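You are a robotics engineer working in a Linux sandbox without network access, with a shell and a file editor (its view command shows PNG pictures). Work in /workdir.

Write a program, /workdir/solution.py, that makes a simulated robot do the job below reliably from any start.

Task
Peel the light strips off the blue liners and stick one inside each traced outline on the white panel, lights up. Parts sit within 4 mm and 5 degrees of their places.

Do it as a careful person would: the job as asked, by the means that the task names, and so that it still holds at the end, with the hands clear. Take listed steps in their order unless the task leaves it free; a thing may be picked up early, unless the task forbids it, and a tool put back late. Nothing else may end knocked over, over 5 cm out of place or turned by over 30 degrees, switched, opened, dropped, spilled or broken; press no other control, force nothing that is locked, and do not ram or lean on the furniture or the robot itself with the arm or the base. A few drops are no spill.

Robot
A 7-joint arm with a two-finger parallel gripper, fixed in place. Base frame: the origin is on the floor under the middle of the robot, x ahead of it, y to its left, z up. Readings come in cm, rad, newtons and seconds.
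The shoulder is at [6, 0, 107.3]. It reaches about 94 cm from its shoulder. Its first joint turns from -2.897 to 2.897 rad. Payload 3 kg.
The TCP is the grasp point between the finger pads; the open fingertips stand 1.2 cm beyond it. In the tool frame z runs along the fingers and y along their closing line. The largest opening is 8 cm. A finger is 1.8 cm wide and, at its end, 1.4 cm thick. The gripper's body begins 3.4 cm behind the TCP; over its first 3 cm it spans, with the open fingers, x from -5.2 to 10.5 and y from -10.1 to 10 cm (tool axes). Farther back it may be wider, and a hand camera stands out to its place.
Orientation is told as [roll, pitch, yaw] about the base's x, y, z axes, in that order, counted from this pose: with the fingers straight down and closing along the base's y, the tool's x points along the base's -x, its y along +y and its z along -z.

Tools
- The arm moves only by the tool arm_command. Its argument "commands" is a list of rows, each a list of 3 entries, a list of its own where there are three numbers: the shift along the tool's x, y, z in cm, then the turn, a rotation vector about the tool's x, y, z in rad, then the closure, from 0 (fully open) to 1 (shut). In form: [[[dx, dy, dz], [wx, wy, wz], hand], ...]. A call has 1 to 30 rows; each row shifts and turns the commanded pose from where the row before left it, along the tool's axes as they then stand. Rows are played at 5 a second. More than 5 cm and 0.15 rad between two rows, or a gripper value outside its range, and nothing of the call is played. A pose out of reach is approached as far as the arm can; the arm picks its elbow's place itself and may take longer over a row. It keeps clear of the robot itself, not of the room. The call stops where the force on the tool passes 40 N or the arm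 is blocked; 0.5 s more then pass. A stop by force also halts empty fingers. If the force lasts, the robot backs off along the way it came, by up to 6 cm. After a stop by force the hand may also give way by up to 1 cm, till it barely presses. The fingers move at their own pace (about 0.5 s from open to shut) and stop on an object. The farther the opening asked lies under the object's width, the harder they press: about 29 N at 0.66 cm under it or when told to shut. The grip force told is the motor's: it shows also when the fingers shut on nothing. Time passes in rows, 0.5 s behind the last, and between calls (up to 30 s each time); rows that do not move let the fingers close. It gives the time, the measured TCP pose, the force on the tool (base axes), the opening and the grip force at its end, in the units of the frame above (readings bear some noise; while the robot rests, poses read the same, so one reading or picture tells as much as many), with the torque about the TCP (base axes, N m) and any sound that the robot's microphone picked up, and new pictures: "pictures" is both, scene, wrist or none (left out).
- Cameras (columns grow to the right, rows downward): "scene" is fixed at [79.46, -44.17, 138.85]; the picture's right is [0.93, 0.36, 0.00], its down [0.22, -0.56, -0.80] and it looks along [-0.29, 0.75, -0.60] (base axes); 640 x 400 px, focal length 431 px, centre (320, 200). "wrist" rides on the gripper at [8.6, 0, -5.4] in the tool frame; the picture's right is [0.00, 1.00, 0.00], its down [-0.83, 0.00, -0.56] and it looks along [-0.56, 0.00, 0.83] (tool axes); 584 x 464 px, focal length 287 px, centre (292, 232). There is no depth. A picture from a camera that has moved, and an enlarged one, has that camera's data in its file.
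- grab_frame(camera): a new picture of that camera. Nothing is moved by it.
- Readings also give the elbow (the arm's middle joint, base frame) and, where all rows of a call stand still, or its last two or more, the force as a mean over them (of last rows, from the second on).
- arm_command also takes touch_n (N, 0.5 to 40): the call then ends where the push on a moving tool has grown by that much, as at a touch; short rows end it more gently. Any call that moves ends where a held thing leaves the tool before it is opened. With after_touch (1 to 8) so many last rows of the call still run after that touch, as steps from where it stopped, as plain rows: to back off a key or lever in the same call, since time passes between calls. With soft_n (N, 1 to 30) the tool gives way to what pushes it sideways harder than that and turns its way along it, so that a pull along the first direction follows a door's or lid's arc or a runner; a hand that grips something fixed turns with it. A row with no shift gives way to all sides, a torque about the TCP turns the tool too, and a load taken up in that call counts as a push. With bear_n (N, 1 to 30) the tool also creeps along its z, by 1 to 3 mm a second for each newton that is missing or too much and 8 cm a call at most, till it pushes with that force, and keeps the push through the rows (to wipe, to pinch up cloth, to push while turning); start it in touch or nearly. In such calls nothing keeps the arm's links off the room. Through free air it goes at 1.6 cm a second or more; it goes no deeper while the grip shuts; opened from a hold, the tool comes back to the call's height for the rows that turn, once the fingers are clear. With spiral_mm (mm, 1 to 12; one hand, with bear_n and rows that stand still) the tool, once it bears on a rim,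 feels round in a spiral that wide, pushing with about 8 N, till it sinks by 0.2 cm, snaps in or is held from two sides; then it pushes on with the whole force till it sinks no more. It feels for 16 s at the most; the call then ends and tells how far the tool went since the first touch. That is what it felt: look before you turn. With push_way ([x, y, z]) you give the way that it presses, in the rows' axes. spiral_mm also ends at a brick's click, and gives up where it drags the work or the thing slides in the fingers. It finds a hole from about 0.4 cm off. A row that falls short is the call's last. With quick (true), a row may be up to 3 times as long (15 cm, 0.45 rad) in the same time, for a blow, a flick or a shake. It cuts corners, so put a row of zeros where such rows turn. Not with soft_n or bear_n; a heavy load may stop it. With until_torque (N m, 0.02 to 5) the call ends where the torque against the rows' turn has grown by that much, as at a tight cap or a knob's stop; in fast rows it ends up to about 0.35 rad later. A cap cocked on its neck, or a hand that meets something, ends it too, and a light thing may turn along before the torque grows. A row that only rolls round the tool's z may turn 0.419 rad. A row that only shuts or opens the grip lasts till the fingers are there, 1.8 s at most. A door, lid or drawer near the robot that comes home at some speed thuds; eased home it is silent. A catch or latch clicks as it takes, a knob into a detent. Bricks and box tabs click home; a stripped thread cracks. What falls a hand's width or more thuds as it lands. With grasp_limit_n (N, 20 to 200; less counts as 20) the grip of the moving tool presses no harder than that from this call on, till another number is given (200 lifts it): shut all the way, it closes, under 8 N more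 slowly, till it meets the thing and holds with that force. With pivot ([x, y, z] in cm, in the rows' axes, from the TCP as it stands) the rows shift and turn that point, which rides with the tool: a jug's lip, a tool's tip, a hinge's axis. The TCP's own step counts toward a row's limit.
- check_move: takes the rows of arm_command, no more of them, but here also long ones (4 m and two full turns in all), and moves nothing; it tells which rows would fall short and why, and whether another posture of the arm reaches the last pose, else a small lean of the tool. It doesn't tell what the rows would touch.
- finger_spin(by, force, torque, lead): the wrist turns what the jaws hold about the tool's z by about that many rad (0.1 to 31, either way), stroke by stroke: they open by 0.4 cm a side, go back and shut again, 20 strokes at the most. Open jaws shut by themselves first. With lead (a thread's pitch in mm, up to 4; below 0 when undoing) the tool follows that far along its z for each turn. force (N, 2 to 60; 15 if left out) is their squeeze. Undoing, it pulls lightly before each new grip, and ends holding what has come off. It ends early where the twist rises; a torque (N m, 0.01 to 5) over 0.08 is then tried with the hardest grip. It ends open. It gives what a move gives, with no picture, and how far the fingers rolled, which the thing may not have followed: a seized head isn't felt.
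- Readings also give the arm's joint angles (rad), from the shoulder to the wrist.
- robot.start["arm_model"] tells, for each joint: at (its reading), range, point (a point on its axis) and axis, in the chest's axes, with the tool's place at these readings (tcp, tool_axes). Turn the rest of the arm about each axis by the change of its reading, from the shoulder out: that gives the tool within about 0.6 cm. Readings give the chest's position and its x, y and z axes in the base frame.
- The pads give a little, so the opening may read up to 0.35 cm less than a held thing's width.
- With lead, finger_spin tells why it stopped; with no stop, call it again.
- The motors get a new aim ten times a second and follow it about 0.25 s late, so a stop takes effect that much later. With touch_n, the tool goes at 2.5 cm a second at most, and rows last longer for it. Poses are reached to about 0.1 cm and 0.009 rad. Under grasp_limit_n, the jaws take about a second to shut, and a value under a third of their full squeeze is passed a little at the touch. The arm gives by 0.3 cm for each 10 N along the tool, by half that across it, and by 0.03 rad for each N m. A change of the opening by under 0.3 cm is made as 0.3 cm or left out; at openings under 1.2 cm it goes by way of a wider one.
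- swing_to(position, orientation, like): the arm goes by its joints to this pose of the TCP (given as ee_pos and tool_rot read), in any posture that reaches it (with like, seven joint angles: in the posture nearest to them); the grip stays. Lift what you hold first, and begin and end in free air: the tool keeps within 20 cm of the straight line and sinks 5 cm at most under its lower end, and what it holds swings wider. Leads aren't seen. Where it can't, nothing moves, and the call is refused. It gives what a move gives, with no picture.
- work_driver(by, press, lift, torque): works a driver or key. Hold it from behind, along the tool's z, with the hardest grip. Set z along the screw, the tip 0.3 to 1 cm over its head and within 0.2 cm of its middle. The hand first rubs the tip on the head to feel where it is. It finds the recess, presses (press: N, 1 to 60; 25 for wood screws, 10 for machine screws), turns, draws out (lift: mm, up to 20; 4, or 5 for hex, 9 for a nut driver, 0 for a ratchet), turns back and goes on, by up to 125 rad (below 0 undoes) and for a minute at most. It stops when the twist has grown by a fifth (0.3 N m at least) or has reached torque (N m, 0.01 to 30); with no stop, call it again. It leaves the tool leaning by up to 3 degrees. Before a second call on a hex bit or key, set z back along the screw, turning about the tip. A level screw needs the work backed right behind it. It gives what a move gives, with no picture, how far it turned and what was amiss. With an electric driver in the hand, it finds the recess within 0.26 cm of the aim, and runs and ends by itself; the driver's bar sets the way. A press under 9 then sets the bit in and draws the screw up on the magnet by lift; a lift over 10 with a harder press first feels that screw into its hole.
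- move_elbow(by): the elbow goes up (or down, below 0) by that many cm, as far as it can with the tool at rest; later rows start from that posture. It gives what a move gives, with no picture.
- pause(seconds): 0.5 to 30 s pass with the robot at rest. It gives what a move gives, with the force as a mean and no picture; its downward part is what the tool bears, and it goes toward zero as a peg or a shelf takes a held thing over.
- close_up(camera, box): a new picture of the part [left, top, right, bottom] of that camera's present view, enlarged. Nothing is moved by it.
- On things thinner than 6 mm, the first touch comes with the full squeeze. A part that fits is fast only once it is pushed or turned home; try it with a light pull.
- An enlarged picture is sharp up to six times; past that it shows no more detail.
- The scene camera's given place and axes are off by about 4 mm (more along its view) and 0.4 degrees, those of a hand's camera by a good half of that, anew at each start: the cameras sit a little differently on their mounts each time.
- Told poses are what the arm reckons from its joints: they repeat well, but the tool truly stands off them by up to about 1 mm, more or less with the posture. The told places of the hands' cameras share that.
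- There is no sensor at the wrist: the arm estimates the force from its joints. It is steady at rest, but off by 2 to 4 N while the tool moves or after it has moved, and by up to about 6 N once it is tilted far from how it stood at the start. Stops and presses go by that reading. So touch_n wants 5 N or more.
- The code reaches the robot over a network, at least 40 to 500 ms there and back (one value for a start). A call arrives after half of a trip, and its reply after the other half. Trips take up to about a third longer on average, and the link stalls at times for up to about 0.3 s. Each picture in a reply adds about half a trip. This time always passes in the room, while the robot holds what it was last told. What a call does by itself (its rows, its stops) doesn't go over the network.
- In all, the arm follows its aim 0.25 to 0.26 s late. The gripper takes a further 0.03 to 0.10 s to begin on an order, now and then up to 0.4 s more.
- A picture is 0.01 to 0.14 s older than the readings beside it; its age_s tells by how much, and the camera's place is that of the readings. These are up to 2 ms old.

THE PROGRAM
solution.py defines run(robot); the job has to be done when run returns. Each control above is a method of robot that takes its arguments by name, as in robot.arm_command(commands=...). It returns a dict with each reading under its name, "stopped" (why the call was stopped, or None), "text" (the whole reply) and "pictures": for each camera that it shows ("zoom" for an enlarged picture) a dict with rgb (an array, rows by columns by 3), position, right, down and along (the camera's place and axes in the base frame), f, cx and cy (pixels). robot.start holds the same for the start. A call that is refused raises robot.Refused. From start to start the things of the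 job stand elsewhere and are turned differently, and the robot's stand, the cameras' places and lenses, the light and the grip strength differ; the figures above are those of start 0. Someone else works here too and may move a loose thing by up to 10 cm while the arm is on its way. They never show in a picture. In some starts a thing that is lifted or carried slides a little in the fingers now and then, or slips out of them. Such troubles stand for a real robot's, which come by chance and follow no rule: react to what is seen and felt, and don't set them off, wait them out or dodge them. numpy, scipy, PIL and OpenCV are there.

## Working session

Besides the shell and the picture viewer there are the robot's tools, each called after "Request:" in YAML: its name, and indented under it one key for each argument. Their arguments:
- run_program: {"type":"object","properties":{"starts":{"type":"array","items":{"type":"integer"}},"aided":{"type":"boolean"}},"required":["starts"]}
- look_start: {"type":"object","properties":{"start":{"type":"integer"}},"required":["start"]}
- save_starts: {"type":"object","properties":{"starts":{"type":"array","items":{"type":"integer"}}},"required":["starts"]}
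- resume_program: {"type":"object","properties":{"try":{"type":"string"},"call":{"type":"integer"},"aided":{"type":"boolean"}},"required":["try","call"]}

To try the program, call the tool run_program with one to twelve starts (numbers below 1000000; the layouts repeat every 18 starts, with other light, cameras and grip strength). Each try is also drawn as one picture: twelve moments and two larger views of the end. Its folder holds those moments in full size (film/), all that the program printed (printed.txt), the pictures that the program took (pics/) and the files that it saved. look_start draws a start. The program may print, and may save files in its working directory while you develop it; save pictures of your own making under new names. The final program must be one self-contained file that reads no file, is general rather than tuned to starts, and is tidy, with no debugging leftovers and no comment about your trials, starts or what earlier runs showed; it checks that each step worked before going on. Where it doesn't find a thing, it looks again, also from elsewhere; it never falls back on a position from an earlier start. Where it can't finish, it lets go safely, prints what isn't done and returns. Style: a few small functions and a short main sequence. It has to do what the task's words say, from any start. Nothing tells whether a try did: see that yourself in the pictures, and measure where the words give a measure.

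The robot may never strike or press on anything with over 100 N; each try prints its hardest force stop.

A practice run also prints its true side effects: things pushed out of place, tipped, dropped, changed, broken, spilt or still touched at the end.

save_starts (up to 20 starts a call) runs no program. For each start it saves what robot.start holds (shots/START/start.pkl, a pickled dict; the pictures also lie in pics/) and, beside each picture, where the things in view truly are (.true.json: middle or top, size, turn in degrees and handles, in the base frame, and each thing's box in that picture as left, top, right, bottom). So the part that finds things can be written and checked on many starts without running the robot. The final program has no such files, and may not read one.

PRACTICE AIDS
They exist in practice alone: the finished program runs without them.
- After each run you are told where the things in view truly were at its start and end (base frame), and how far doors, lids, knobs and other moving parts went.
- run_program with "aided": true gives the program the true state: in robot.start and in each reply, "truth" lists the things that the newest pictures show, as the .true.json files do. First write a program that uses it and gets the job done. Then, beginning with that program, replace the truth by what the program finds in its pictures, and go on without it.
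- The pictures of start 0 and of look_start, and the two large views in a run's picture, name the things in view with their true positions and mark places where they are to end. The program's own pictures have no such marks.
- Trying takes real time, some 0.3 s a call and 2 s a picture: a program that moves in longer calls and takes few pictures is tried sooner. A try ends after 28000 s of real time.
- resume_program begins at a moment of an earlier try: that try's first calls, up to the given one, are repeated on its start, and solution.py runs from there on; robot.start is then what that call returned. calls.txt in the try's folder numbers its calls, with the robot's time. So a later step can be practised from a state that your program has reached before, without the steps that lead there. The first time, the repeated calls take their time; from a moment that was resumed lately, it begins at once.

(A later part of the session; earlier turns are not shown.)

View /workdir/pics/m_scene0.png

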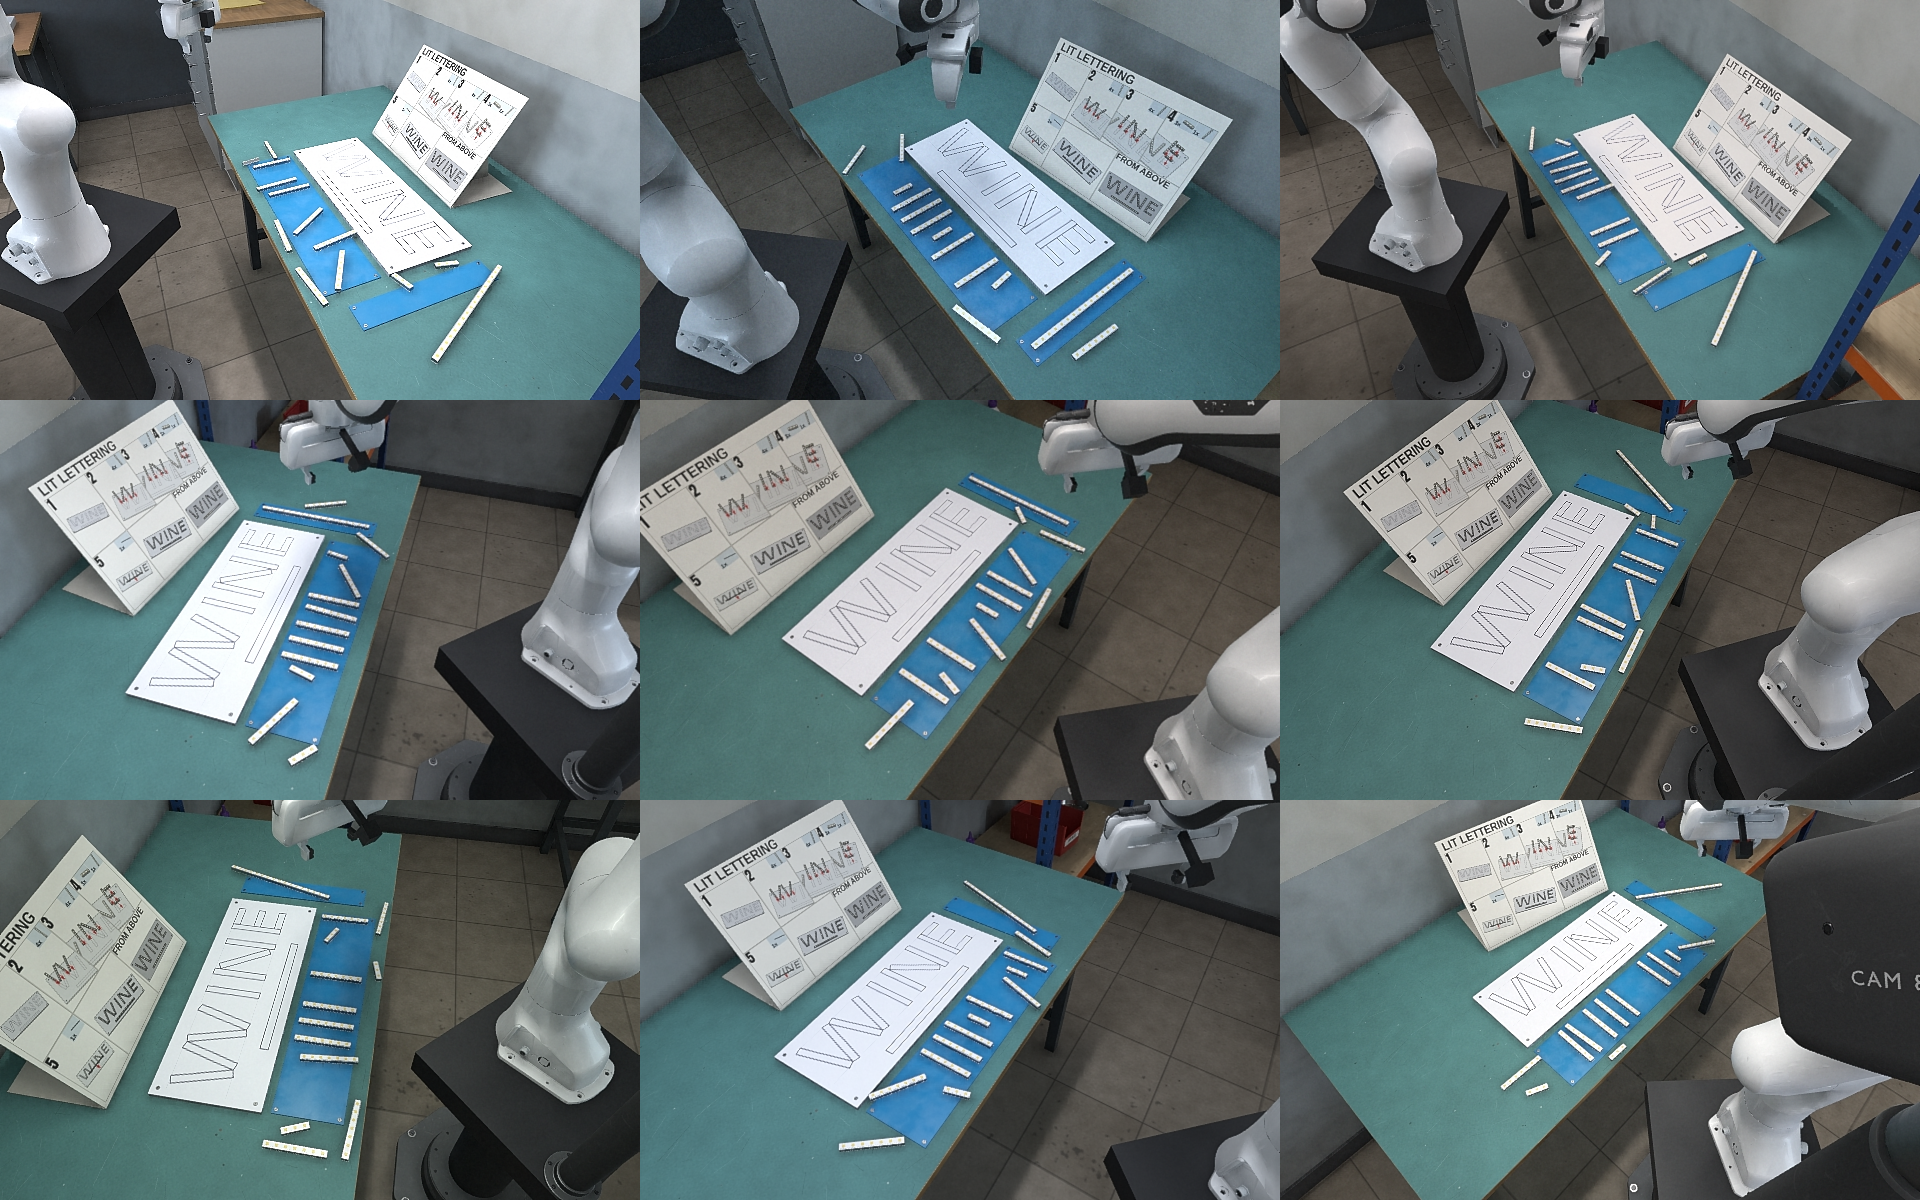

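View /workdir/pics/m_scene1.png

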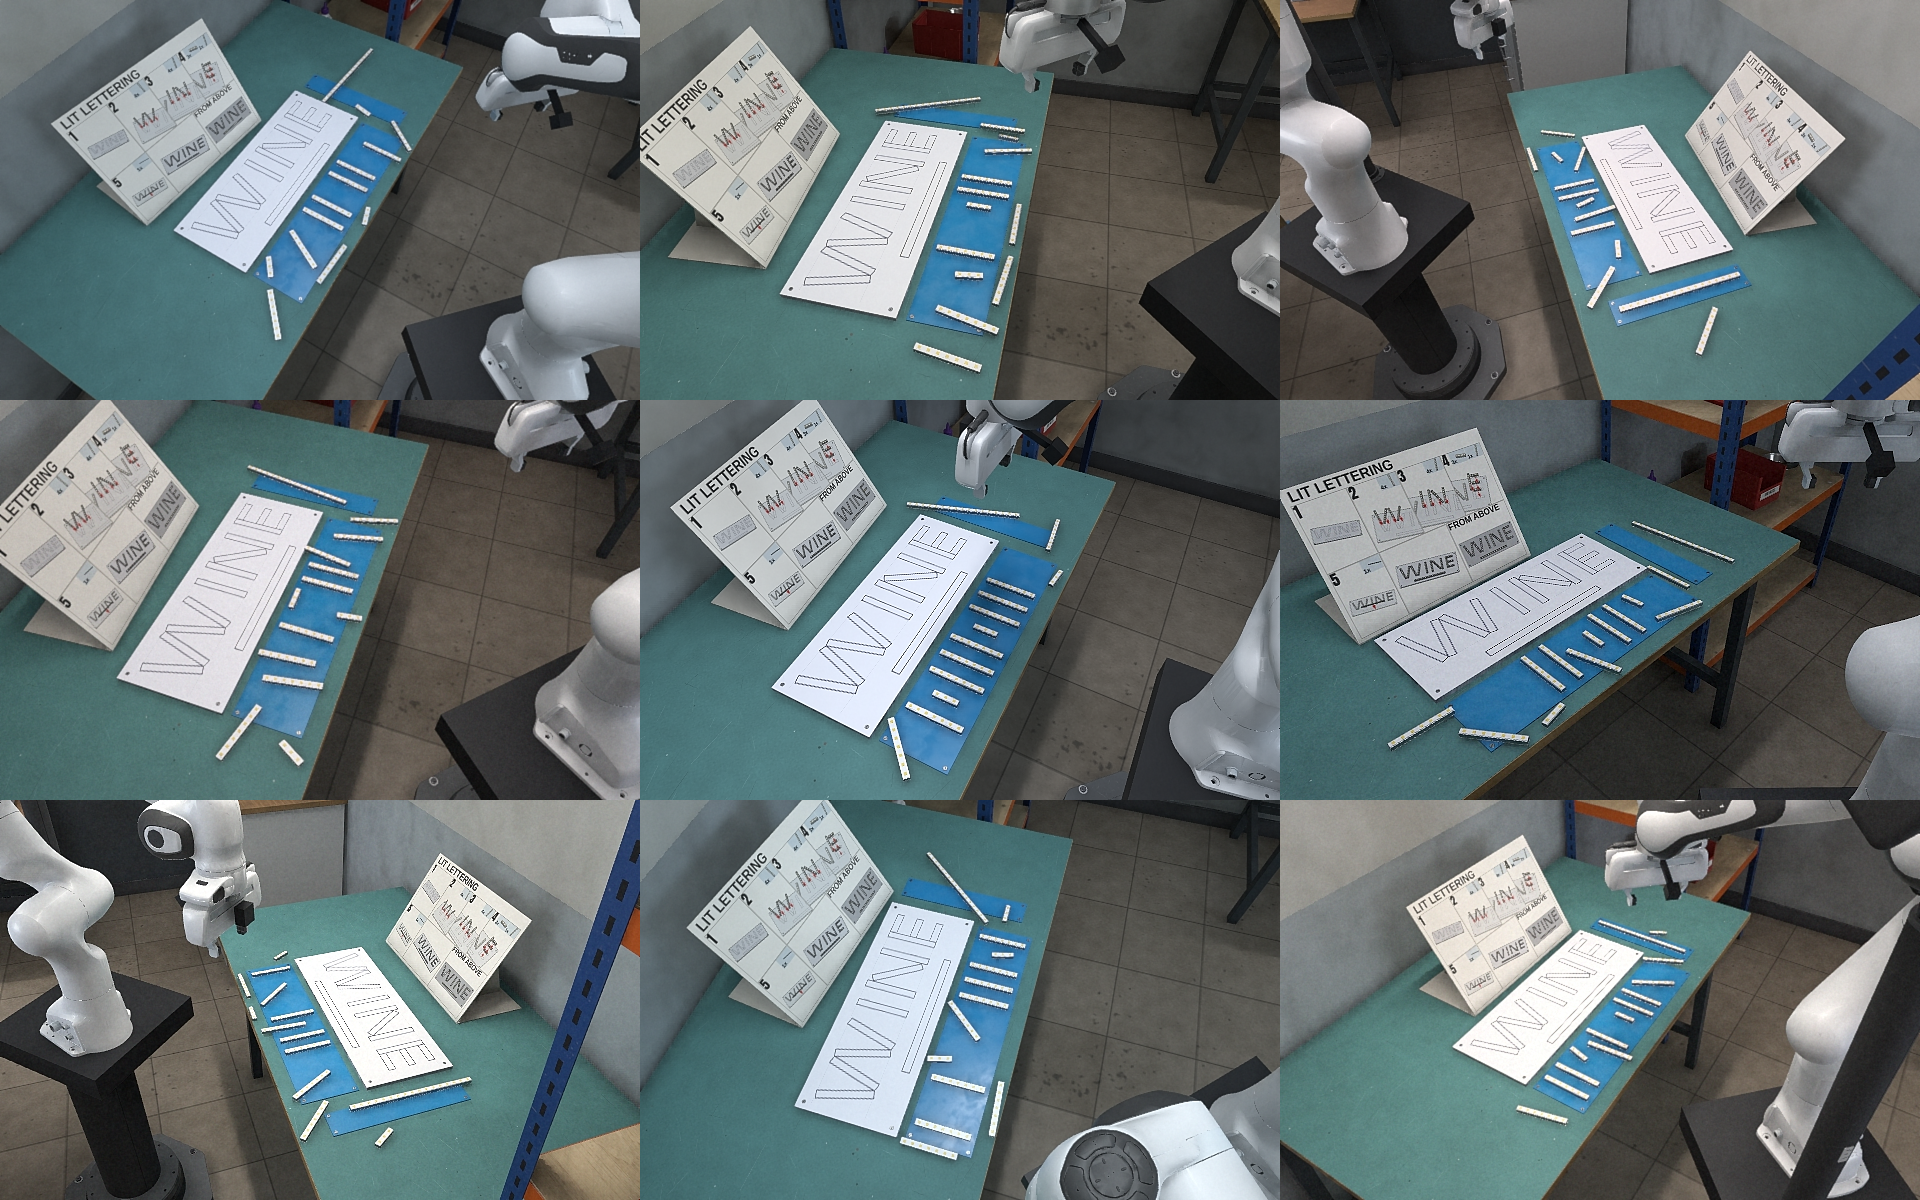

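View /workdir/pics/a.png

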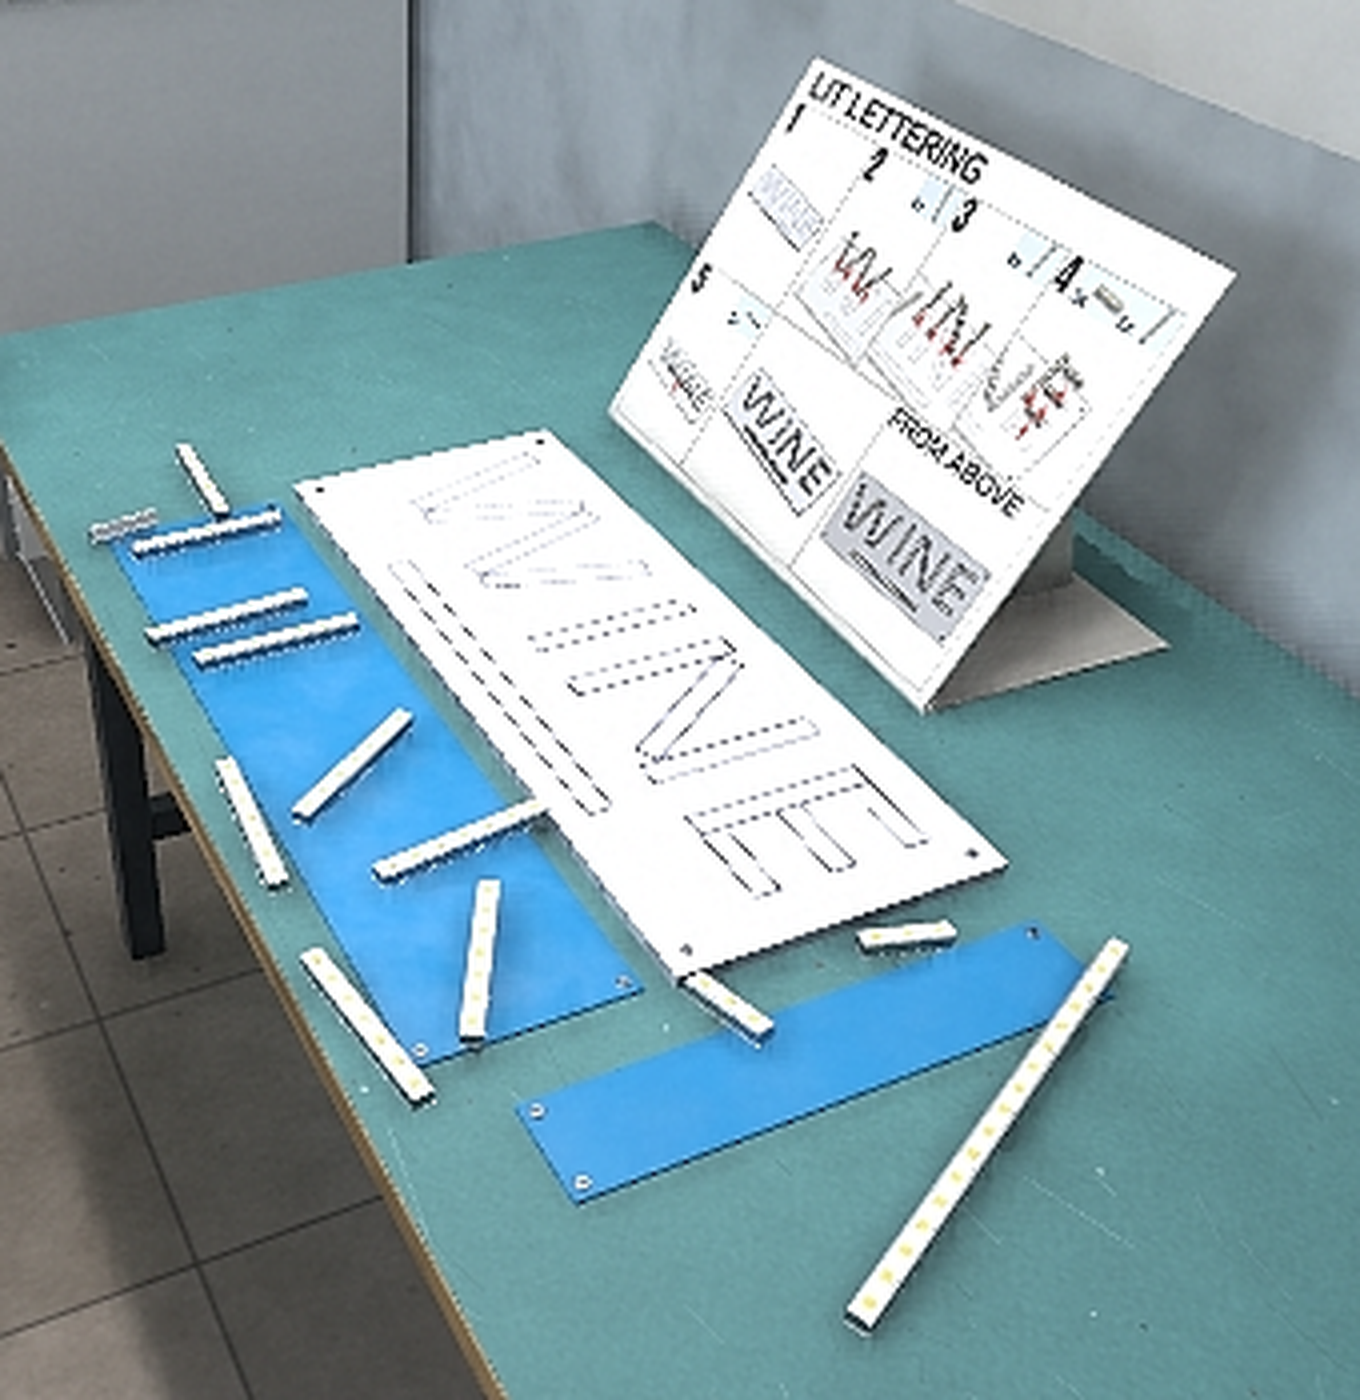

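View /workdir/pics/m_wrist0.png

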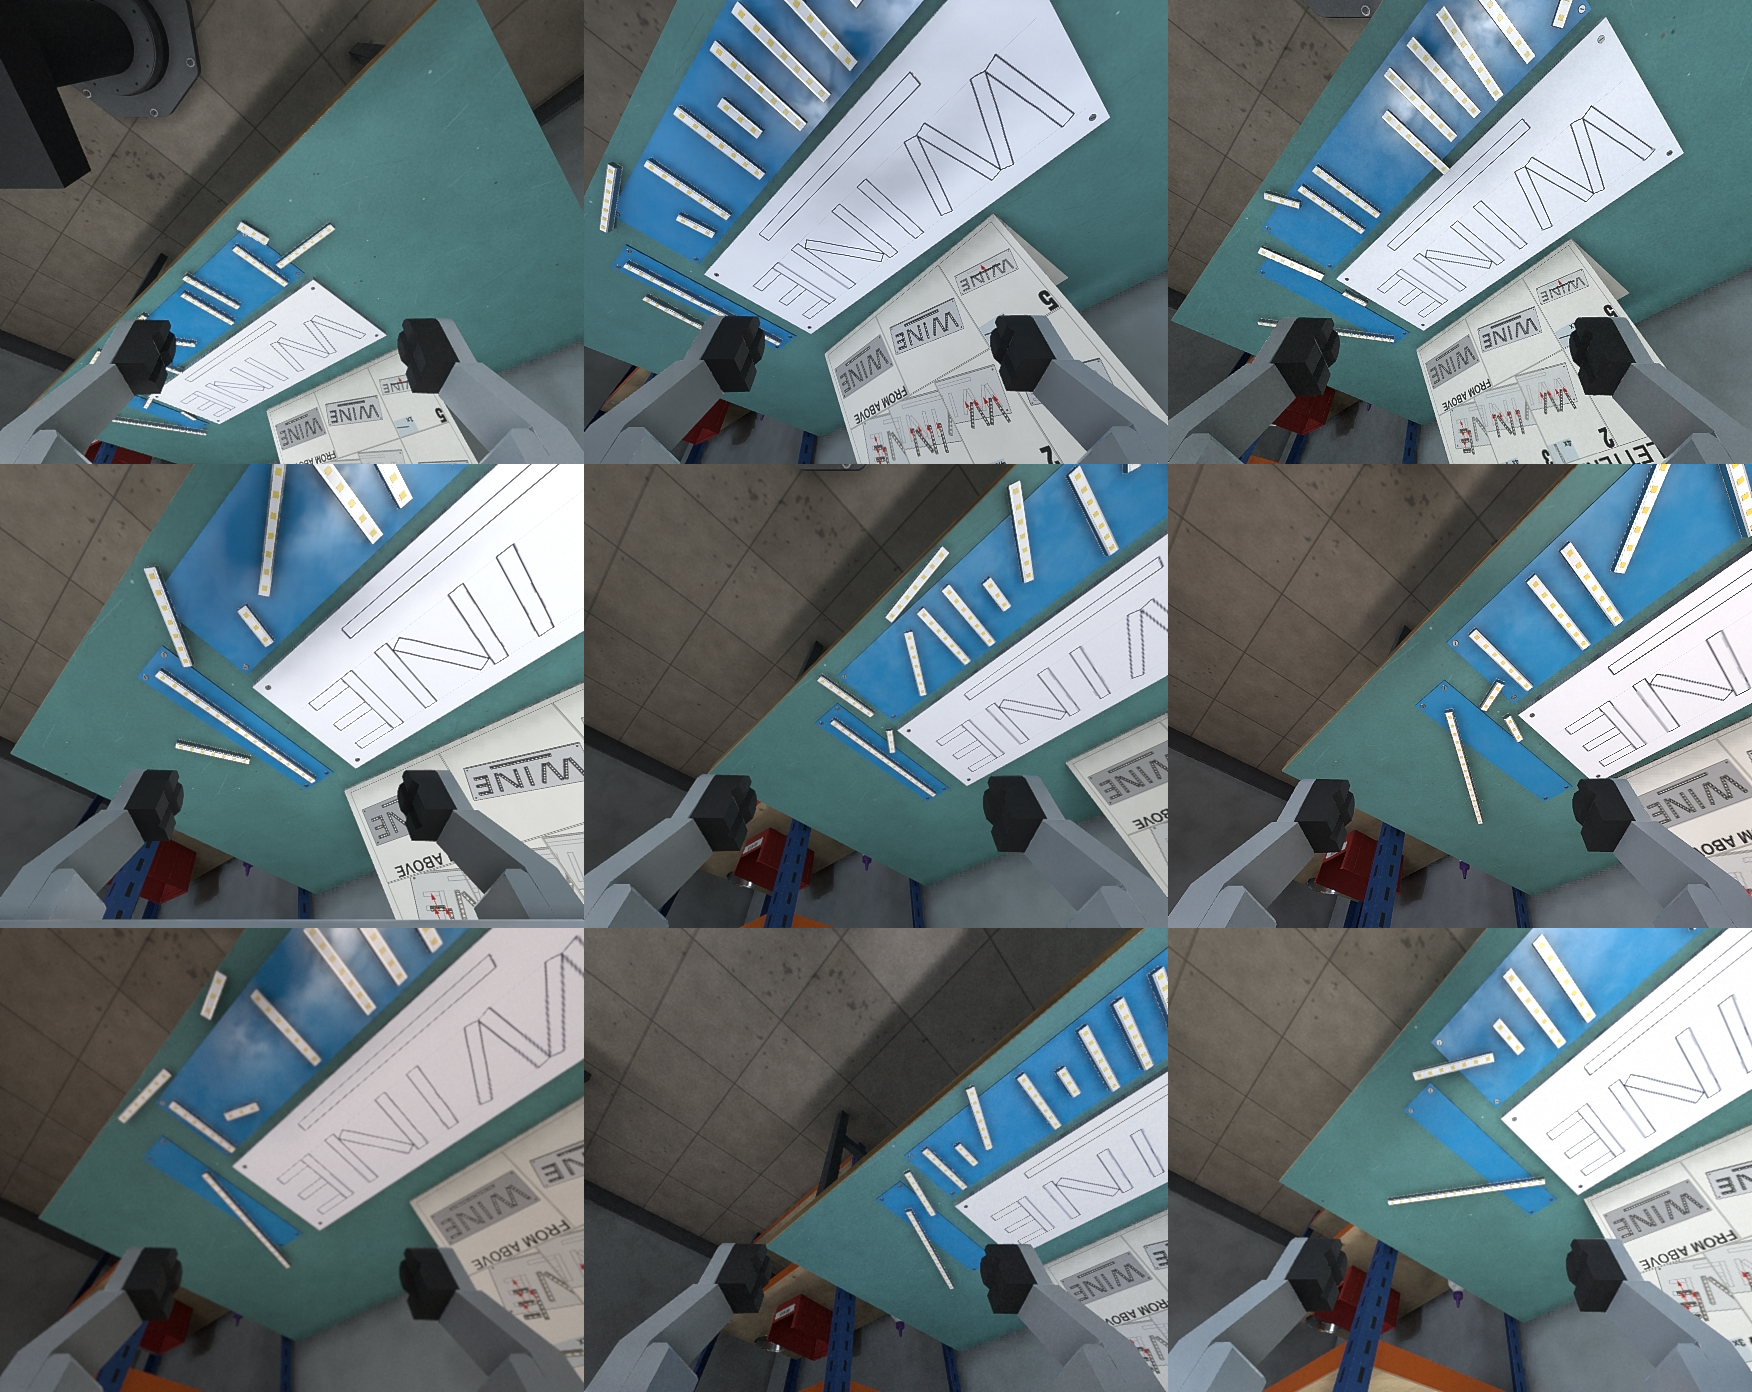

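```bash
cd /workdir; python3 -c "
import pickle,json,numpy as np
for s in range(18):
    d=pickle.load(open(f'shots/{s}/start.pkl','rb'))
    t=json.load(open(f'shots/{s}/pics/000_scene.true.json'))['things']
    print(s,d['ee_pos'],d['tool_rot'],d['chest position'],d['joint angles'],d['pictures']['scene']['position'],d['pictures']['scene']['f'],d['pictures']['wrist']['f'],len(t),d['arm_model']['point'][0])
    print('   ',' '.join(f\"{x['name'][0]}({x['centre'][0]:.0f},{x['centre'][1]:.0f},{x['centre'][2]:.1f},t{x['tilt']},r{np.hypot(x['centre'][0]-6,x['centre'][1]):.0f})\" for x in t))
"
```

```text
0 [7.76, 52.34, 104.63] [0.0, 0.001, 0.0] [0.0, -0.01, 107.3] [1.403, -0.045, 0.131, 2.189, 0.009, 0.998, 1.531] [ 79.46 -44.17 138.85] 430.9 287.1 13 [6.0, 0.0, 0.0]
    l(30,48,74.8,t0,r53) l(57,24,74.8,t0,r57) l(26,54,74.7,t2,r58) l(40,38,74.8,t0,r50) l(49,28,74.8,t0,r51) l(57,10,74.5,t0,r52) l(46,21,74.5,t0,r45) l(61,16,74.8,t0,r57) l(36,39,74.8,t0,r49) s(24,47,74.7,t32,r50) s(81,25,74.5,t0,r79) s(74,17,74.7,t5,r70) u(87,15,74.7,t2,r82)
1 [37.8, 41.29, 103.35] [0.0, 0.0, 0.0] [-0.01, -0.01, 107.29] [0.901, -0.037, 0.014, 2.215, 0.0, 0.963, 0.915] [ 50.6  -31.16 153.78] 436.8 287.1 14 [6.0, 0.0, 0.0]
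    l(21,53,74.7,t4,r55) l(46,17,74.8,t0,r43) l(28,35,74.8,t0,r41) l(40,23,74.8,t0,r41) l(10,47,74.5,t0,r47) l(47,6,74.7,t8,r42) l(34,29,74.8,t0,r40) l(70,6,74.5,t0,r64) l(31,32,74.8,t0,r41) s(25,38,74.8,t0,r43) s(51,16,74.8,t0,r48) s(37,26,74.8,t0,r41) u(68,13,74.8,t0,r63) l(72,52,87.3,t0,r84)
2 [35.47, 33.05, 108.29] [-0.001, 0.0, 0.0] [0.01, 0.01, 107.3] [0.841, -0.323, 0.002, 2.386, 0.0, 1.08, 0.843] [ 71.05 -70.84 177.91] 549.5 287.1 13 [6.0, 0.0, 0.0]
    l(15,44,74.7,t2,r45) l(49,14,74.8,t0,r46) l(32,32,74.8,t0,r41) l(29,35,74.8,t0,r42) l(26,38,74.8,t0,r42) l(60,4,74.7,t21,r54) l(39,28,74.8,t1,r43) l(46,17,74.8,t0,r44) l(35,29,74.8,t0,r40) s(24,44,74.8,t0,r48) s(69,13,74.5,t0,r65) s(48,7,74.8,t0,r42) u(79,5,74.7,t1,r73)
3 [45.76, 29.73, 99.62] [0.0, 0.0, 0.0] [0.0, -0.0, 107.3] [0.63, -0.056, 0.012, 2.342, 0.0, 0.855, 0.642] [-28.44  73.33 150.13] 504.2 287.1 14 [6.0, 0.0, 0.0]
    l(16,57,74.8,t0,r58) l(48,17,74.8,t0,r45) l(24,46,74.8,t0,r49) l(36,34,74.8,t0,r46) l(33,36,74.8,t0,r45) l(68,18,74.5,t0,r65) l(30,40,74.8,t0,r47) l(40,28,74.8,t0,r44) l(28,43,74.8,t0,r48) s(8,56,74.5,t0,r56) s(49,26,74.8,t0,r50) s(23,48,74.8,t0,r51) u(64,24,74.8,t0,r63) l(72,61,87.3,t0,r90)
4 [38.62, 13.91, 108.2] [0.0, 0.0, 0.0] [0.0, -0.01, 107.3] [0.463, -0.62, -0.054, 2.63, -0.035, 1.131, 0.433] [-18.27  44.62 160.33] 512.8 287.1 13 [6.0, 0.0, 0.0]
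    l(19,51,74.7,t2,r53) l(57,9,74.5,t0,r52) l(32,39,74.8,t0,r46) l(44,27,74.8,t0,r46) l(26,45,74.8,t0,r49) l(51,20,74.8,t0,r49) l(40,19,74.5,t0,r39) l(46,24,74.8,t0,r47) l(34,31,74.8,t0,r42) s(25,40,74.8,t0,r44) s(66,17,74.7,t6,r63) s(40,30,74.8,t0,r46) u(72,16,74.8,t0,r68)
5 [40.23, 9.62, 101.36] [0.0, 0.0, 0.0] [-0.02, -0.02, 107.33] [0.271, -0.529, 0.005, 2.751, 0.003, 0.92, 0.272] [-22.41  49.75 159.86] 461.6 287.1 13 [6.0, 0.0, 0.0]
    l(10,50,74.5,t0,r50) l(42,21,74.8,t0,r42) l(21,31,74.5,t0,r34) l(32,27,74.8,t0,r38) l(19,45,74.8,t0,r46) l(48,15,74.8,t0,r45) l(30,34,74.8,t0,r42) l(39,24,74.8,t0,r41) l(28,36,74.8,t0,r42) s(19,40,74.8,t0,r42) s(59,18,74.6,t15,r56) s(54,14,74.7,t5,r50) u(70,11,74.7,t1,r65)
6 [42.17, 23.72, 107.23] [0.0, -0.002, 0.0] [-0.0, 0.01, 107.3] [0.579, -0.347, 0.0, 2.438, 0.0, 1.051, 0.581] [-14.24  65.45 154.58] 496.1 287.1 13 [6.0, 0.0, 0.0]
    l(11,41,74.5,t0,r41) l(49,3,74.5,t0,r43) l(28,35,74.8,t0,r41) l(40,23,74.8,t0,r41) l(13,51,74.5,t0,r52) l(53,11,74.8,t0,r49) l(34,29,74.8,t0,r40) l(24,36,74.8,t0,r41) l(31,32,74.8,t0,r41) s(16,49,74.5,t0,r50) s(36,15,74.5,t0,r34) s(51,17,74.8,t0,r48) u(74,16,74.8,t0,r70)
7 [43.04, 10.46, 107.85] [0.001, 0.003, -0.003] [-0.01, -0.02, 107.29] [0.251, -0.508, 0.023, 2.557, 0.014, 1.096, 0.267] [-14.31  54.1  151.12] 483.3 287.1 13 [6.0, 0.0, 0.0]
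    l(25,61,74.5,t0,r64) l(53,26,74.8,t0,r54) l(39,46,74.8,t0,r56) l(51,34,74.8,t0,r56) l(35,55,74.8,t0,r63) l(62,22,74.8,t0,r61) l(45,40,74.8,t0,r55) l(68,18,74.7,t6,r65) l(42,43,74.8,t0,r56) s(32,45,74.8,t0,r52) s(60,25,74.8,t0,r59) s(48,37,74.8,t0,r56) u(85,22,74.7,t2,r82)
8 [53.1, 4.64, 108.08] [0.0, 0.002, 0.002] [-0.01, -0.01, 107.29] [0.091, -0.229, 0.007, 2.299, 0.002, 1.073, 0.096] [-20.66  33.76 163.47] 418.9 287.1 13 [6.0, 0.0, 0.0]
    l(19,50,74.5,t0,r52) l(49,14,74.8,t0,r46) l(32,32,74.8,t0,r41) l(28,36,74.8,t0,r42) l(26,38,74.8,t0,r42) l(56,4,74.8,t3,r50) l(38,26,74.8,t0,r41) l(46,17,74.8,t0,r44) l(35,29,74.8,t0,r40) s(15,46,74.5,t0,r47) s(52,11,74.8,t0,r48) s(24,28,74.5,t0,r33) u(78,5,74.7,t1,r72)
9 [43.88, -6.78, 103.54] [0.0, 0.0, 0.0] [0.01, 0.01, 107.29] [-0.162, -0.459, -0.014, 2.635, -0.007, 0.965, -0.171] [ -3.77  44.77 164.68] 425.4 287.1 13 [6.0, 0.0, 0.0]
    l(26,48,74.5,t0,r52) l(61,12,74.8,t0,r56) l(34,33,74.6,t15,r43) l(54,23,74.8,t0,r53) l(39,39,74.8,t0,r51) l(65,5,74.8,t0,r59) l(48,29,74.8,t0,r51) l(57,20,74.8,t0,r55) l(45,32,74.8,t0,r51) s(44,22,74.5,t0,r43) s(77,12,74.7,t12,r72) s(36,47,74.8,t0,r56) u(92,12,74.7,t1,r87)
10 [38.19, 29.97, 107.16] [0.0, 0.0, 0.0] [-0.01, 0.01, 107.31] [0.738, -0.323, 0.01, 2.417, 0.003, 1.047, 0.747] [-11.66  78.14 144.05] 485.8 287.1 13 [6.0, 0.0, 0.0]
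    l(22,59,74.5,t0,r62) l(68,17,74.8,t0,r64) l(39,46,74.8,t0,r56) l(51,34,74.8,t0,r56) l(30,43,74.5,t0,r50) l(60,21,74.8,t0,r57) l(26,53,74.8,t0,r57) l(54,31,74.8,t0,r57) l(40,33,74.5,t0,r47) s(34,48,74.8,t0,r56) s(64,18,74.7,t11,r60) s(48,37,74.8,t0,r56) u(86,27,74.8,t2,r85)
11 [3.76, 54.97, 100.46] [0.0, 0.0, 0.0] [0.01, 0.01, 107.32] [1.613, 0.08, -0.002, 2.149, 0.0, 0.913, 1.611] [ 81.82 -30.19 148.76] 405.4 287.1 13 [6.0, 0.0, 0.0]
    l(21,58,74.5,t0,r60) l(82,14,74.5,t0,r78) l(34,50,74.8,t0,r57) l(48,32,74.8,t0,r53) l(21,44,74.5,t0,r46) l(59,13,74.8,t4,r55) l(41,36,74.8,t0,r50) l(50,27,74.8,t0,r52) l(38,39,74.8,t0,r51) s(28,48,74.8,t0,r52) s(58,24,74.8,t0,r58) s(44,34,74.8,t0,r51) u(75,20,74.8,t0,r72)
12 [37.58, -5.42, 105.6] [0.0, -0.002, 0.0] [-0.02, -0.0, 107.31] [0.03, -0.735, -0.19, 2.765, -0.141, 1.105, -0.047] [ -9.39  57.53 156.19] 506.5 287.1 13 [6.0, 0.0, 0.0]
    l(28,54,74.7,t2,r59) l(64,8,74.5,t0,r58) l(38,41,74.8,t0,r52) l(51,27,74.8,t0,r52) l(33,42,74.8,t0,r50) l(60,14,74.8,t0,r56) l(58,23,74.8,t0,r57) l(54,24,74.8,t0,r53) l(42,36,74.8,t0,r50) s(21,48,74.5,t0,r50) s(41,26,74.8,t6,r44) s(50,34,74.8,t0,r56) u(83,20,74.8,t0,r79)
13 [52.86, -9.18, 106.58] [0.0, 0.0, 0.0] [-0.01, -0.0, 107.28] [0.068, -0.208, -0.25, 2.311, -0.059, 1.035, -0.147] [ 27.61  51.33 152.3 ] 490.2 287.1 13 [6.0, 0.0, 0.0]
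    l(52,26,74.8,t0,r53) l(50,-15,74.8,t0,r46) l(50,10,74.8,t0,r45) l(50,-7,74.8,t0,r44) l(50,18,74.8,t0,r47) l(47,-35,74.8,t0,r54) l(50,2,74.8,t0,r44) l(50,-11,74.8,t0,r45) l(50,6,74.8,t0,r44) s(50,14,74.8,t0,r46) s(42,-23,74.5,t0,r43) s(50,-3,74.8,t0,r44) u(70,-34,74.8,t0,r73)
14 [46.75, -0.6, 107.6] [0.0, 0.0, 0.001] [-0.02, -0.01, 107.3] [-0.009, -0.431, -0.005, 2.501, -0.002, 1.072, -0.012] [-28.55  36.75 143.95] 546.4 287.1 13 [6.0, 0.0, 0.0]
    l(25,52,74.8,t0,r56) l(56,20,74.8,t0,r54) l(39,46,74.8,t0,r56) l(51,34,74.8,t0,r56) l(27,64,74.7,t2,r67) l(68,21,74.5,t0,r65) l(42,37,74.8,t0,r51) l(54,31,74.8,t0,r57) l(42,43,74.8,t0,r56) s(30,43,74.5,t0,r49) s(59,29,74.8,t0,r60) s(48,37,74.8,t0,r56) u(82,16,74.5,t0,r78)
15 [41.92, 6.77, 106.5] [0.0, 0.0, 0.0] [-0.01, 0.01, 107.28] [0.18, -0.564, 0.005, 2.635, 0.002, 1.068, 0.183] [ 97.97 -69.04 160.58] 549.5 287.1 13 [6.0, 0.0, 0.0]
    l(30,40,74.8,t0,r47) l(60,6,74.8,t0,r54) l(36,32,74.8,t0,r44) l(51,20,74.8,t0,r49) l(26,32,74.5,t0,r38) l(65,-2,74.5,t0,r59) l(45,26,74.8,t0,r46) l(54,17,74.8,t0,r50) l(45,21,74.8,t0,r44) s(28,49,74.5,t0,r54) s(79,0,74.5,t0,r73) s(35,22,74.5,t0,r37) u(80,14,74.8,t0,r75)
16 [10.35, 47.26, 101.11] [0.0, 0.0, -0.002] [-0.0, 0.01, 107.31] [1.236, -0.145, 0.241, 2.396, 0.044, 0.887, 1.447] [  9.29  60.58 168.47] 491.5 287.1 13 [6.0, 0.0, 0.0]
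    l(33,51,74.8,t0,r58) l(60,24,74.8,t0,r59) l(32,55,74.7,t17,r61) l(54,30,74.8,t0,r57) l(32,40,74.5,t0,r48) l(66,18,74.8,t0,r63) l(40,44,74.8,t0,r56) l(57,27,74.8,t0,r58) l(52,36,74.8,t0,r59) s(46,45,74.8,t0,r61) s(73,13,74.8,t0,r68) s(63,20,74.8,t0,r60) u(86,20,74.8,t2,r83)
17 [43.69, 21.08, 108.35] [0.0, 0.0, 0.0] [0.0, 0.01, 107.28] [0.487, -0.36, 0.021, 2.419, 0.009, 1.082, 0.503] [-47.68  54.65 168.04] 549.5 287.1 13 [6.0, 0.0, 0.0]
    l(26,44,74.8,t0,r49) l(55,16,74.8,t0,r51) l(21,50,74.5,t0,r52) l(47,23,74.8,t0,r47) l(29,41,74.8,t0,r47) l(63,10,74.8,t5,r58) l(34,32,74.8,t0,r43) l(50,20,74.8,t0,r48) l(38,32,74.8,t0,r45) s(35,40,74.8,t0,r49) s(76,8,74.7,t6,r70) s(44,26,74.8,t0,r46) u(75,13,74.8,t0,r70)
```

Request:
look_start:
  start: 1

```text
clock: 0.0
ee_pos: [37.8, 41.29, 103.35]
tool_rot: [0.0, 0.0, 0.0]
ft_force: [0.0, 0.0, 0.0]
ft_torque: [0.0, 0.0, 0.0]
opening: 8.0
finger_force: 0.1
joint angles: [0.901, -0.037, 0.014, 2.215, 0.0, 0.963, 0.915]
elbow: [10.3, 5.61, 139.2]
chest position: [-0.01, -0.01, 107.29]
chest axes: [[1.0, 0.0, 0.0], [0.0, 1.0, 0.0], [0.0, 0.0, 1.0]]
pictures: runs/002_start1/pics/000_scene.png, runs/002_start1/pics/000_wrist.png
```

View /workdir/runs/002_start1/pics/000_wrist.png

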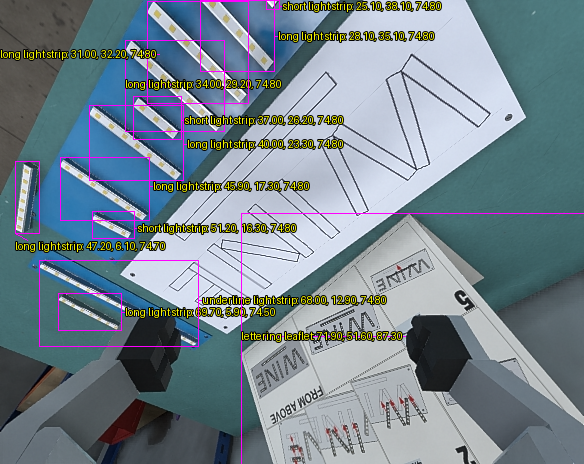

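```bash
cd /workdir; ls -R runs; python3 -c "
import json
for s in (1,3):
  for c in ('scene','wrist'):
    t=json.load(open(f'shots/{s}/pics/000_{c}.true.json'))
    print(t.keys(), t['things'][-1])
"
```

```text
runs:
002_start1

runs/002_start1:
pics

runs/002_start1/pics:
000_scene.json
000_scene.png
000_wrist.json
000_wrist.png
dict_keys(['time_s', 'things']) {'name': 'lettering leaflet', 'centre': [71.9, 51.6, 87.3], 'size': [42.0, 19.3, 26.5], 'yaw': -39.0, 'tilt': 0, 'foot_top_z': [74.0, 100.5], 'box': [369, 38, 593, 243]}
dict_keys(['time_s', 'things']) {'name': 'lettering leaflet', 'centre': [71.9, 51.6, 87.3], 'size': [42.0, 19.3, 26.5], 'yaw': -39.0, 'tilt': 0, 'foot_top_z': [74.0, 100.5], 'box': [241, 213, 584, 464]}
dict_keys(['time_s', 'things']) {'name': 'lettering leaflet', 'centre': [72.4, 61.2, 87.3], 'size': [42.0, 19.3, 26.5], 'yaw': -53.0, 'tilt': 0, 'foot_top_z': [74.0, 100.5], 'box': [28, 0, 239, 217]}
dict_keys(['time_s', 'things']) {'name': 'lettering leaflet', 'centre': [72.4, 61.2, 87.3], 'size': [42.0, 19.3, 26.5], 'yaw': -53.0, 'tilt': 0, 'foot_top_z': [74.0, 100.5], 'box': [345, 217, 584, 456]}
```

```bash
mkdir -p /workdir/dev; cd /workdir; cat > dev/base.py <<'EOF'
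import numpy as np, cv2, pickle
from scipy.spatial.transform import Rotation as Rot
DOWN = np.diag([-1.0, 1.0, -1.0])
def tool_axes(rpy): return Rot.from_euler('xyz', rpy).as_matrix() @ DOWN
def pose(yaw, pitch=0.0):
    return Rot.from_euler('z', yaw).as_matrix() @ Rot.from_euler('y', pitch).as_matrix() @ DOWN
class Arm:
    def __init__(s, robot):
        s.r = robot; s.take(robot.start); s.hand = 0.0; s.n=0
    def take(s, rep):
        s.rep = rep
        s.p = np.array(rep['ee_pos'], float); s.R = tool_axes(rep['tool_rot'])
        return rep
    def rows(s, p, R, step=4.5, turn=0.14, n=None):
        rv = Rot.from_matrix(s.R.T @ R).as_rotvec(); d = np.array(p) - s.p
        n = n or max(1, int(np.ceil(max(np.linalg.norm(d)/step, np.linalg.norm(rv)/turn))))
        out = []
        for i in range(n):
            Ri = s.R @ Rot.from_rotvec(rv*i/n).as_matrix()
            out.append([(Ri.T @ d/n).tolist(), (rv/n).tolist(), s.hand])
        return out
    def go(s, p, R=None, step=4.5, n=None, **kw):
        R = s.R if R is None else R
        rows = s.rows(p, R, step, n=n)
        for i in range(0, len(rows), 30):
            rep = s.take(s.r.arm_command(commands=rows[i:i+30], **kw))
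        print('go', np.round(p,2), '->', rep['ee_pos'], rep['tool_rot'], 'F', rep['ft_force'], 'T', rep['ft_torque'], 'open', rep['opening'], rep['finger_force'], rep['stopped'], 't', rep['clock'])
        return rep
    def grip(s, opening, **kw):
        s.hand = float(np.clip(1-opening/8, 0, 1))
        rep = s.take(s.r.arm_command(commands=[[[0,0,0],[0,0,0],s.hand]], **kw))
        print('grip', opening, rep['ee_pos'], 'F', rep['ft_force'], 'open', rep['opening'], rep['finger_force'], rep['stopped'], 't', rep['clock'])
        return rep
    def save(s, rep, name):
        pickle.dump(rep, open(name+'.pkl','wb'))
EOF
cat dev/base.py > solution.py; cat >> solution.py <<'EOF'
def run(robot):
    a = Arm(robot)
    print(robot.start['truth'])
    r = robot.close_up(camera='scene', box=[365, 30, 600, 245]); print(r['text']); print({k:(v if k!='rgb' else v.shape) for k,v in r['pictures']['zoom'].items()})
    yaw = np.radians(45)
    a.go([45, 35, 108], pose(yaw, np.radians(34)))
    print(a.rep['text'])
    r = robot.grab_frame(camera='wrist'); print(r['text']); a.save(r,'top')
    r = robot.close_up(camera='wrist', box=[146,116,438,348]); a.save(r,'topz')
    print({k:(v if k!='rgb' else v.shape) for k,v in r['pictures']['zoom'].items()})
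    a.go([34, 29.2, 85], pose(yaw))
    a.grip(2.6)
    r = robot.grab_frame(camera='wrist'); a.save(r,'pre')
    t = min(robot.start['truth'] if isinstance(robot.start['truth'], list) else robot.start['truth']['things'], key=lambda t: np.hypot(t['centre'][0]-34, t['centre'][1]-29.2))
    print(t)
    c = np.array(t['centre']); y = np.radians((t['yaw']-45+90)%180-90+45)
    a.go([c[0], c[1], 78], pose(y), pictures='wrist')
    a.go([c[0], c[1], 75.75], pose(y), step=1, pictures='wrist')
    a.grip(0, pictures='wrist')
    for i in range(8):
        a.go([c[0], c[1], 75.75+0.15*(i+1)], pose(y))
        print(a.rep['text'])
    a.go([c[0], c[1], 80], pose(y), pictures='both')
EOF
```

```text
(no output)
```

Request:
run_program:
  starts: [1]
  aided: true

```text
start 1: the program ran to its end; ended at 17 s after 19 calls; force stops 0; side effects: wine strip is still touched; picture: runs/003_start1/film.png
truly, at the start (base frame, cm): long light strip middle [21.3, 52.9, 74.7], turned 103.0 degrees; long light strip middle [45.9, 17.3, 74.8], turned 45.0 degrees; long light strip middle [28.1, 35.1, 74.8], turned 45.0 degrees; long light strip middle [40.0, 23.3, 74.8], turned 45.0 degrees; long light strip middle [10.0, 46.8, 74.5], turned 79.0 degrees; long light strip middle [47.2, 6.1, 74.7], turned -32.0 degrees; long light strip middle [34.0, 29.2, 74.8], turned 45.0 degrees; long light strip middle [69.7, 5.9, 74.5], turned 42.0 degrees; long light strip middle [31.0, 32.2, 74.8], turned 45.0 degrees; short light strip middle [25.1, 38.1, 74.8], turned 45.0 degrees; short light strip middle [51.2, 16.3, 74.8], turned -128.0 degrees; short light strip middle [37.0, 26.2, 74.8], turned 45.0 degrees; underline light strip middle [68.0, 12.9, 74.8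], turned 45.0 degrees; lettering leaflet middle [71.9, 51.6, 87.3], turned -39.0 degrees
truly, at the end (base frame, cm): long light strip middle [45.9, 17.3, 74.8], turned 45.0 degrees; long light strip middle [28.1, 35.1, 74.8], turned 45.0 degrees; long light strip middle [40.0, 23.3, 74.8], turned 45.0 degrees; long light strip middle [10.0, 46.8, 74.5], turned 79.0 degrees; long light strip middle [47.2, 6.1, 74.7], turned -32.0 degrees; long light strip middle [34.0, 29.2, 79.0], turned 45.0 degrees; long light strip middle [69.7, 5.9, 74.5], turned 42.0 degrees; long light strip middle [31.0, 32.2, 74.8], turned 45.0 degrees; short light strip middle [25.1, 38.1, 74.8], turned 45.0 degrees; short light strip middle [51.2, 16.3, 74.8], turned -128.0 degrees; short light strip middle [37.0, 26.2, 74.8], turned 45.0 degrees; underline light strip middle [68.0, 12.9, 74.8], turned 45.0 degrees; lettering leaflet middle [71.9, 51.6, 87.3], turned -39.0 degrees
 about the tool's z of: [2.967, -4.538]
chest position: [-0.01, -0.01, 107.29]
chest axes: [[1.0, 0.0, 0.0], [0.0, 1.0, 0.0], [0.0, 0.0, 1.0]]
go [34.  29.2 76.5] -> [34.01, 29.16, 76.48] [0.005, -0.002, 0.786] F [0.3, 0.2, -2.2] T [-0.04, 0.05, 0.16] open 1.12 38.0 None t 13.1
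clock: 13.1
ee_pos: [34.01, 29.16, 76.48]
tool_rot: [0.005, -0.002, 0.786]
ft_force: [0.3, 0.2, -2.2]
ft_torque: [-0.04, 0.05, 0.16]
opening: 1.12
finger_force: 38.0
joint angles: [0.791, 0.349, 0.014, 2.665, 0.007, 0.127, 0.01]
elbow: [19.01, 13.3, 134.2]
joints allow a turn about the tool's z of: [2.967, -4.538]
chest position: [-0.01, -0.01, 107.29]
chest axes: [[1.0, 0.0, 0.0], [0.0, 1.0, 0.0], [0.0, 0.0, 1.0]]
go [34.   29.2  76.65] -> [34.02, 29.19, 76.69] [0.0, -0.009, 0.786] F [1.1, -0.3, -1.9] T [-0.01, 0.17, 0.06] open 1.12 37.7 None t 13.9
clock: 13.9
ee_pos: [34.02, 29.19, 76.69]
tool_rot: [0.0, -0.009, 0.786]
ft_force: [1.1, -0.3, -1.9]
ft_torque: [-0.01, 0.17, 0.06]
opening: 1.12
finger_force: 37.7
joint angles: [0.806, 0.342, 0.0, 2.67, 0.0, 0.12, 0.021]
elbow: [18.7, 13.2, 134.3]
joints allow a turn about the tool's z of: [2.967, -4.538]
chest position: [-0.01, -0.01, 107.29]
chest axes: [[1.0, 0.0, 0.0], [0.0, 1.0, 0.0], [0.0, 0.0, 1.0]]
go [34.  29.2 76.8] -> [33.92, 29.19, 76.77] [-0.001, 0.003, 0.786] F [0.9, -0.3, -1.5] T [0.0, 0.04, 0.04] open 1.12 38.3 None t 14.8
clock: 14.8
ee_pos: [33.92, 29.19, 76.77]
tool_rot: [-0.001, 0.003, 0.786]
ft_force: [0.9, -0.3, -1.5]
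ft_torque: [0.0, 0.04, 0.04]
opening: 1.12
finger_force: 38.3
joint angles: [0.812, 0.337, -0.003, 2.667, -0.002, 0.143, 0.024]
elbow: [18.61, 13.2, 134.38]
joints allow a turn about the tool's z of: [2.967, -4.538]
chest position: [-0.01, -0.01, 107.29]
chest axes: [[1.0, 0.0, 0.0], [0.0, 1.0, 0.0], [0.0, 0.0, 1.0]]
go [34.   29.2  76.95] -> [34.03, 29.2, 76.98] [-0.001, 0.003, 0.786] F [0.4, -0.4, -1.5] T [-0.07, -0.01, 0.03] open 1.12 38.2 None t 15.6
clock: 15.6
ee_pos: [34.03, 29.2, 76.98]
tool_rot: [-0.001, 0.003, 0.786]
ft_force: [0.4, -0.4, -1.5]
ft_torque: [-0.07, -0.01, 0.03]
opening: 1.12
finger_force: 38.2
joint angles: [0.81, 0.33, -0.003, 2.667, -0.002, 0.148, 0.023]
elbow: [18.5, 13.01, 134.52]
joints allow a turn about the tool's z of: [2.967, -4.538]
chest position: [-0.01, -0.01, 107.29]
chest axes: [[1.0, 0.0, 0.0], [0.0, 1.0, 0.0], [0.0, 0.0, 1.0]]
go [34.  29.2 80. ] -> [33.98, 29.24, 80.03] [-0.002, 0.0, 0.785] F [0.8, 0.2, -0.2] T [-0.16, 0.04, 0.0] open 1.12 37.9 None t 16.5
```

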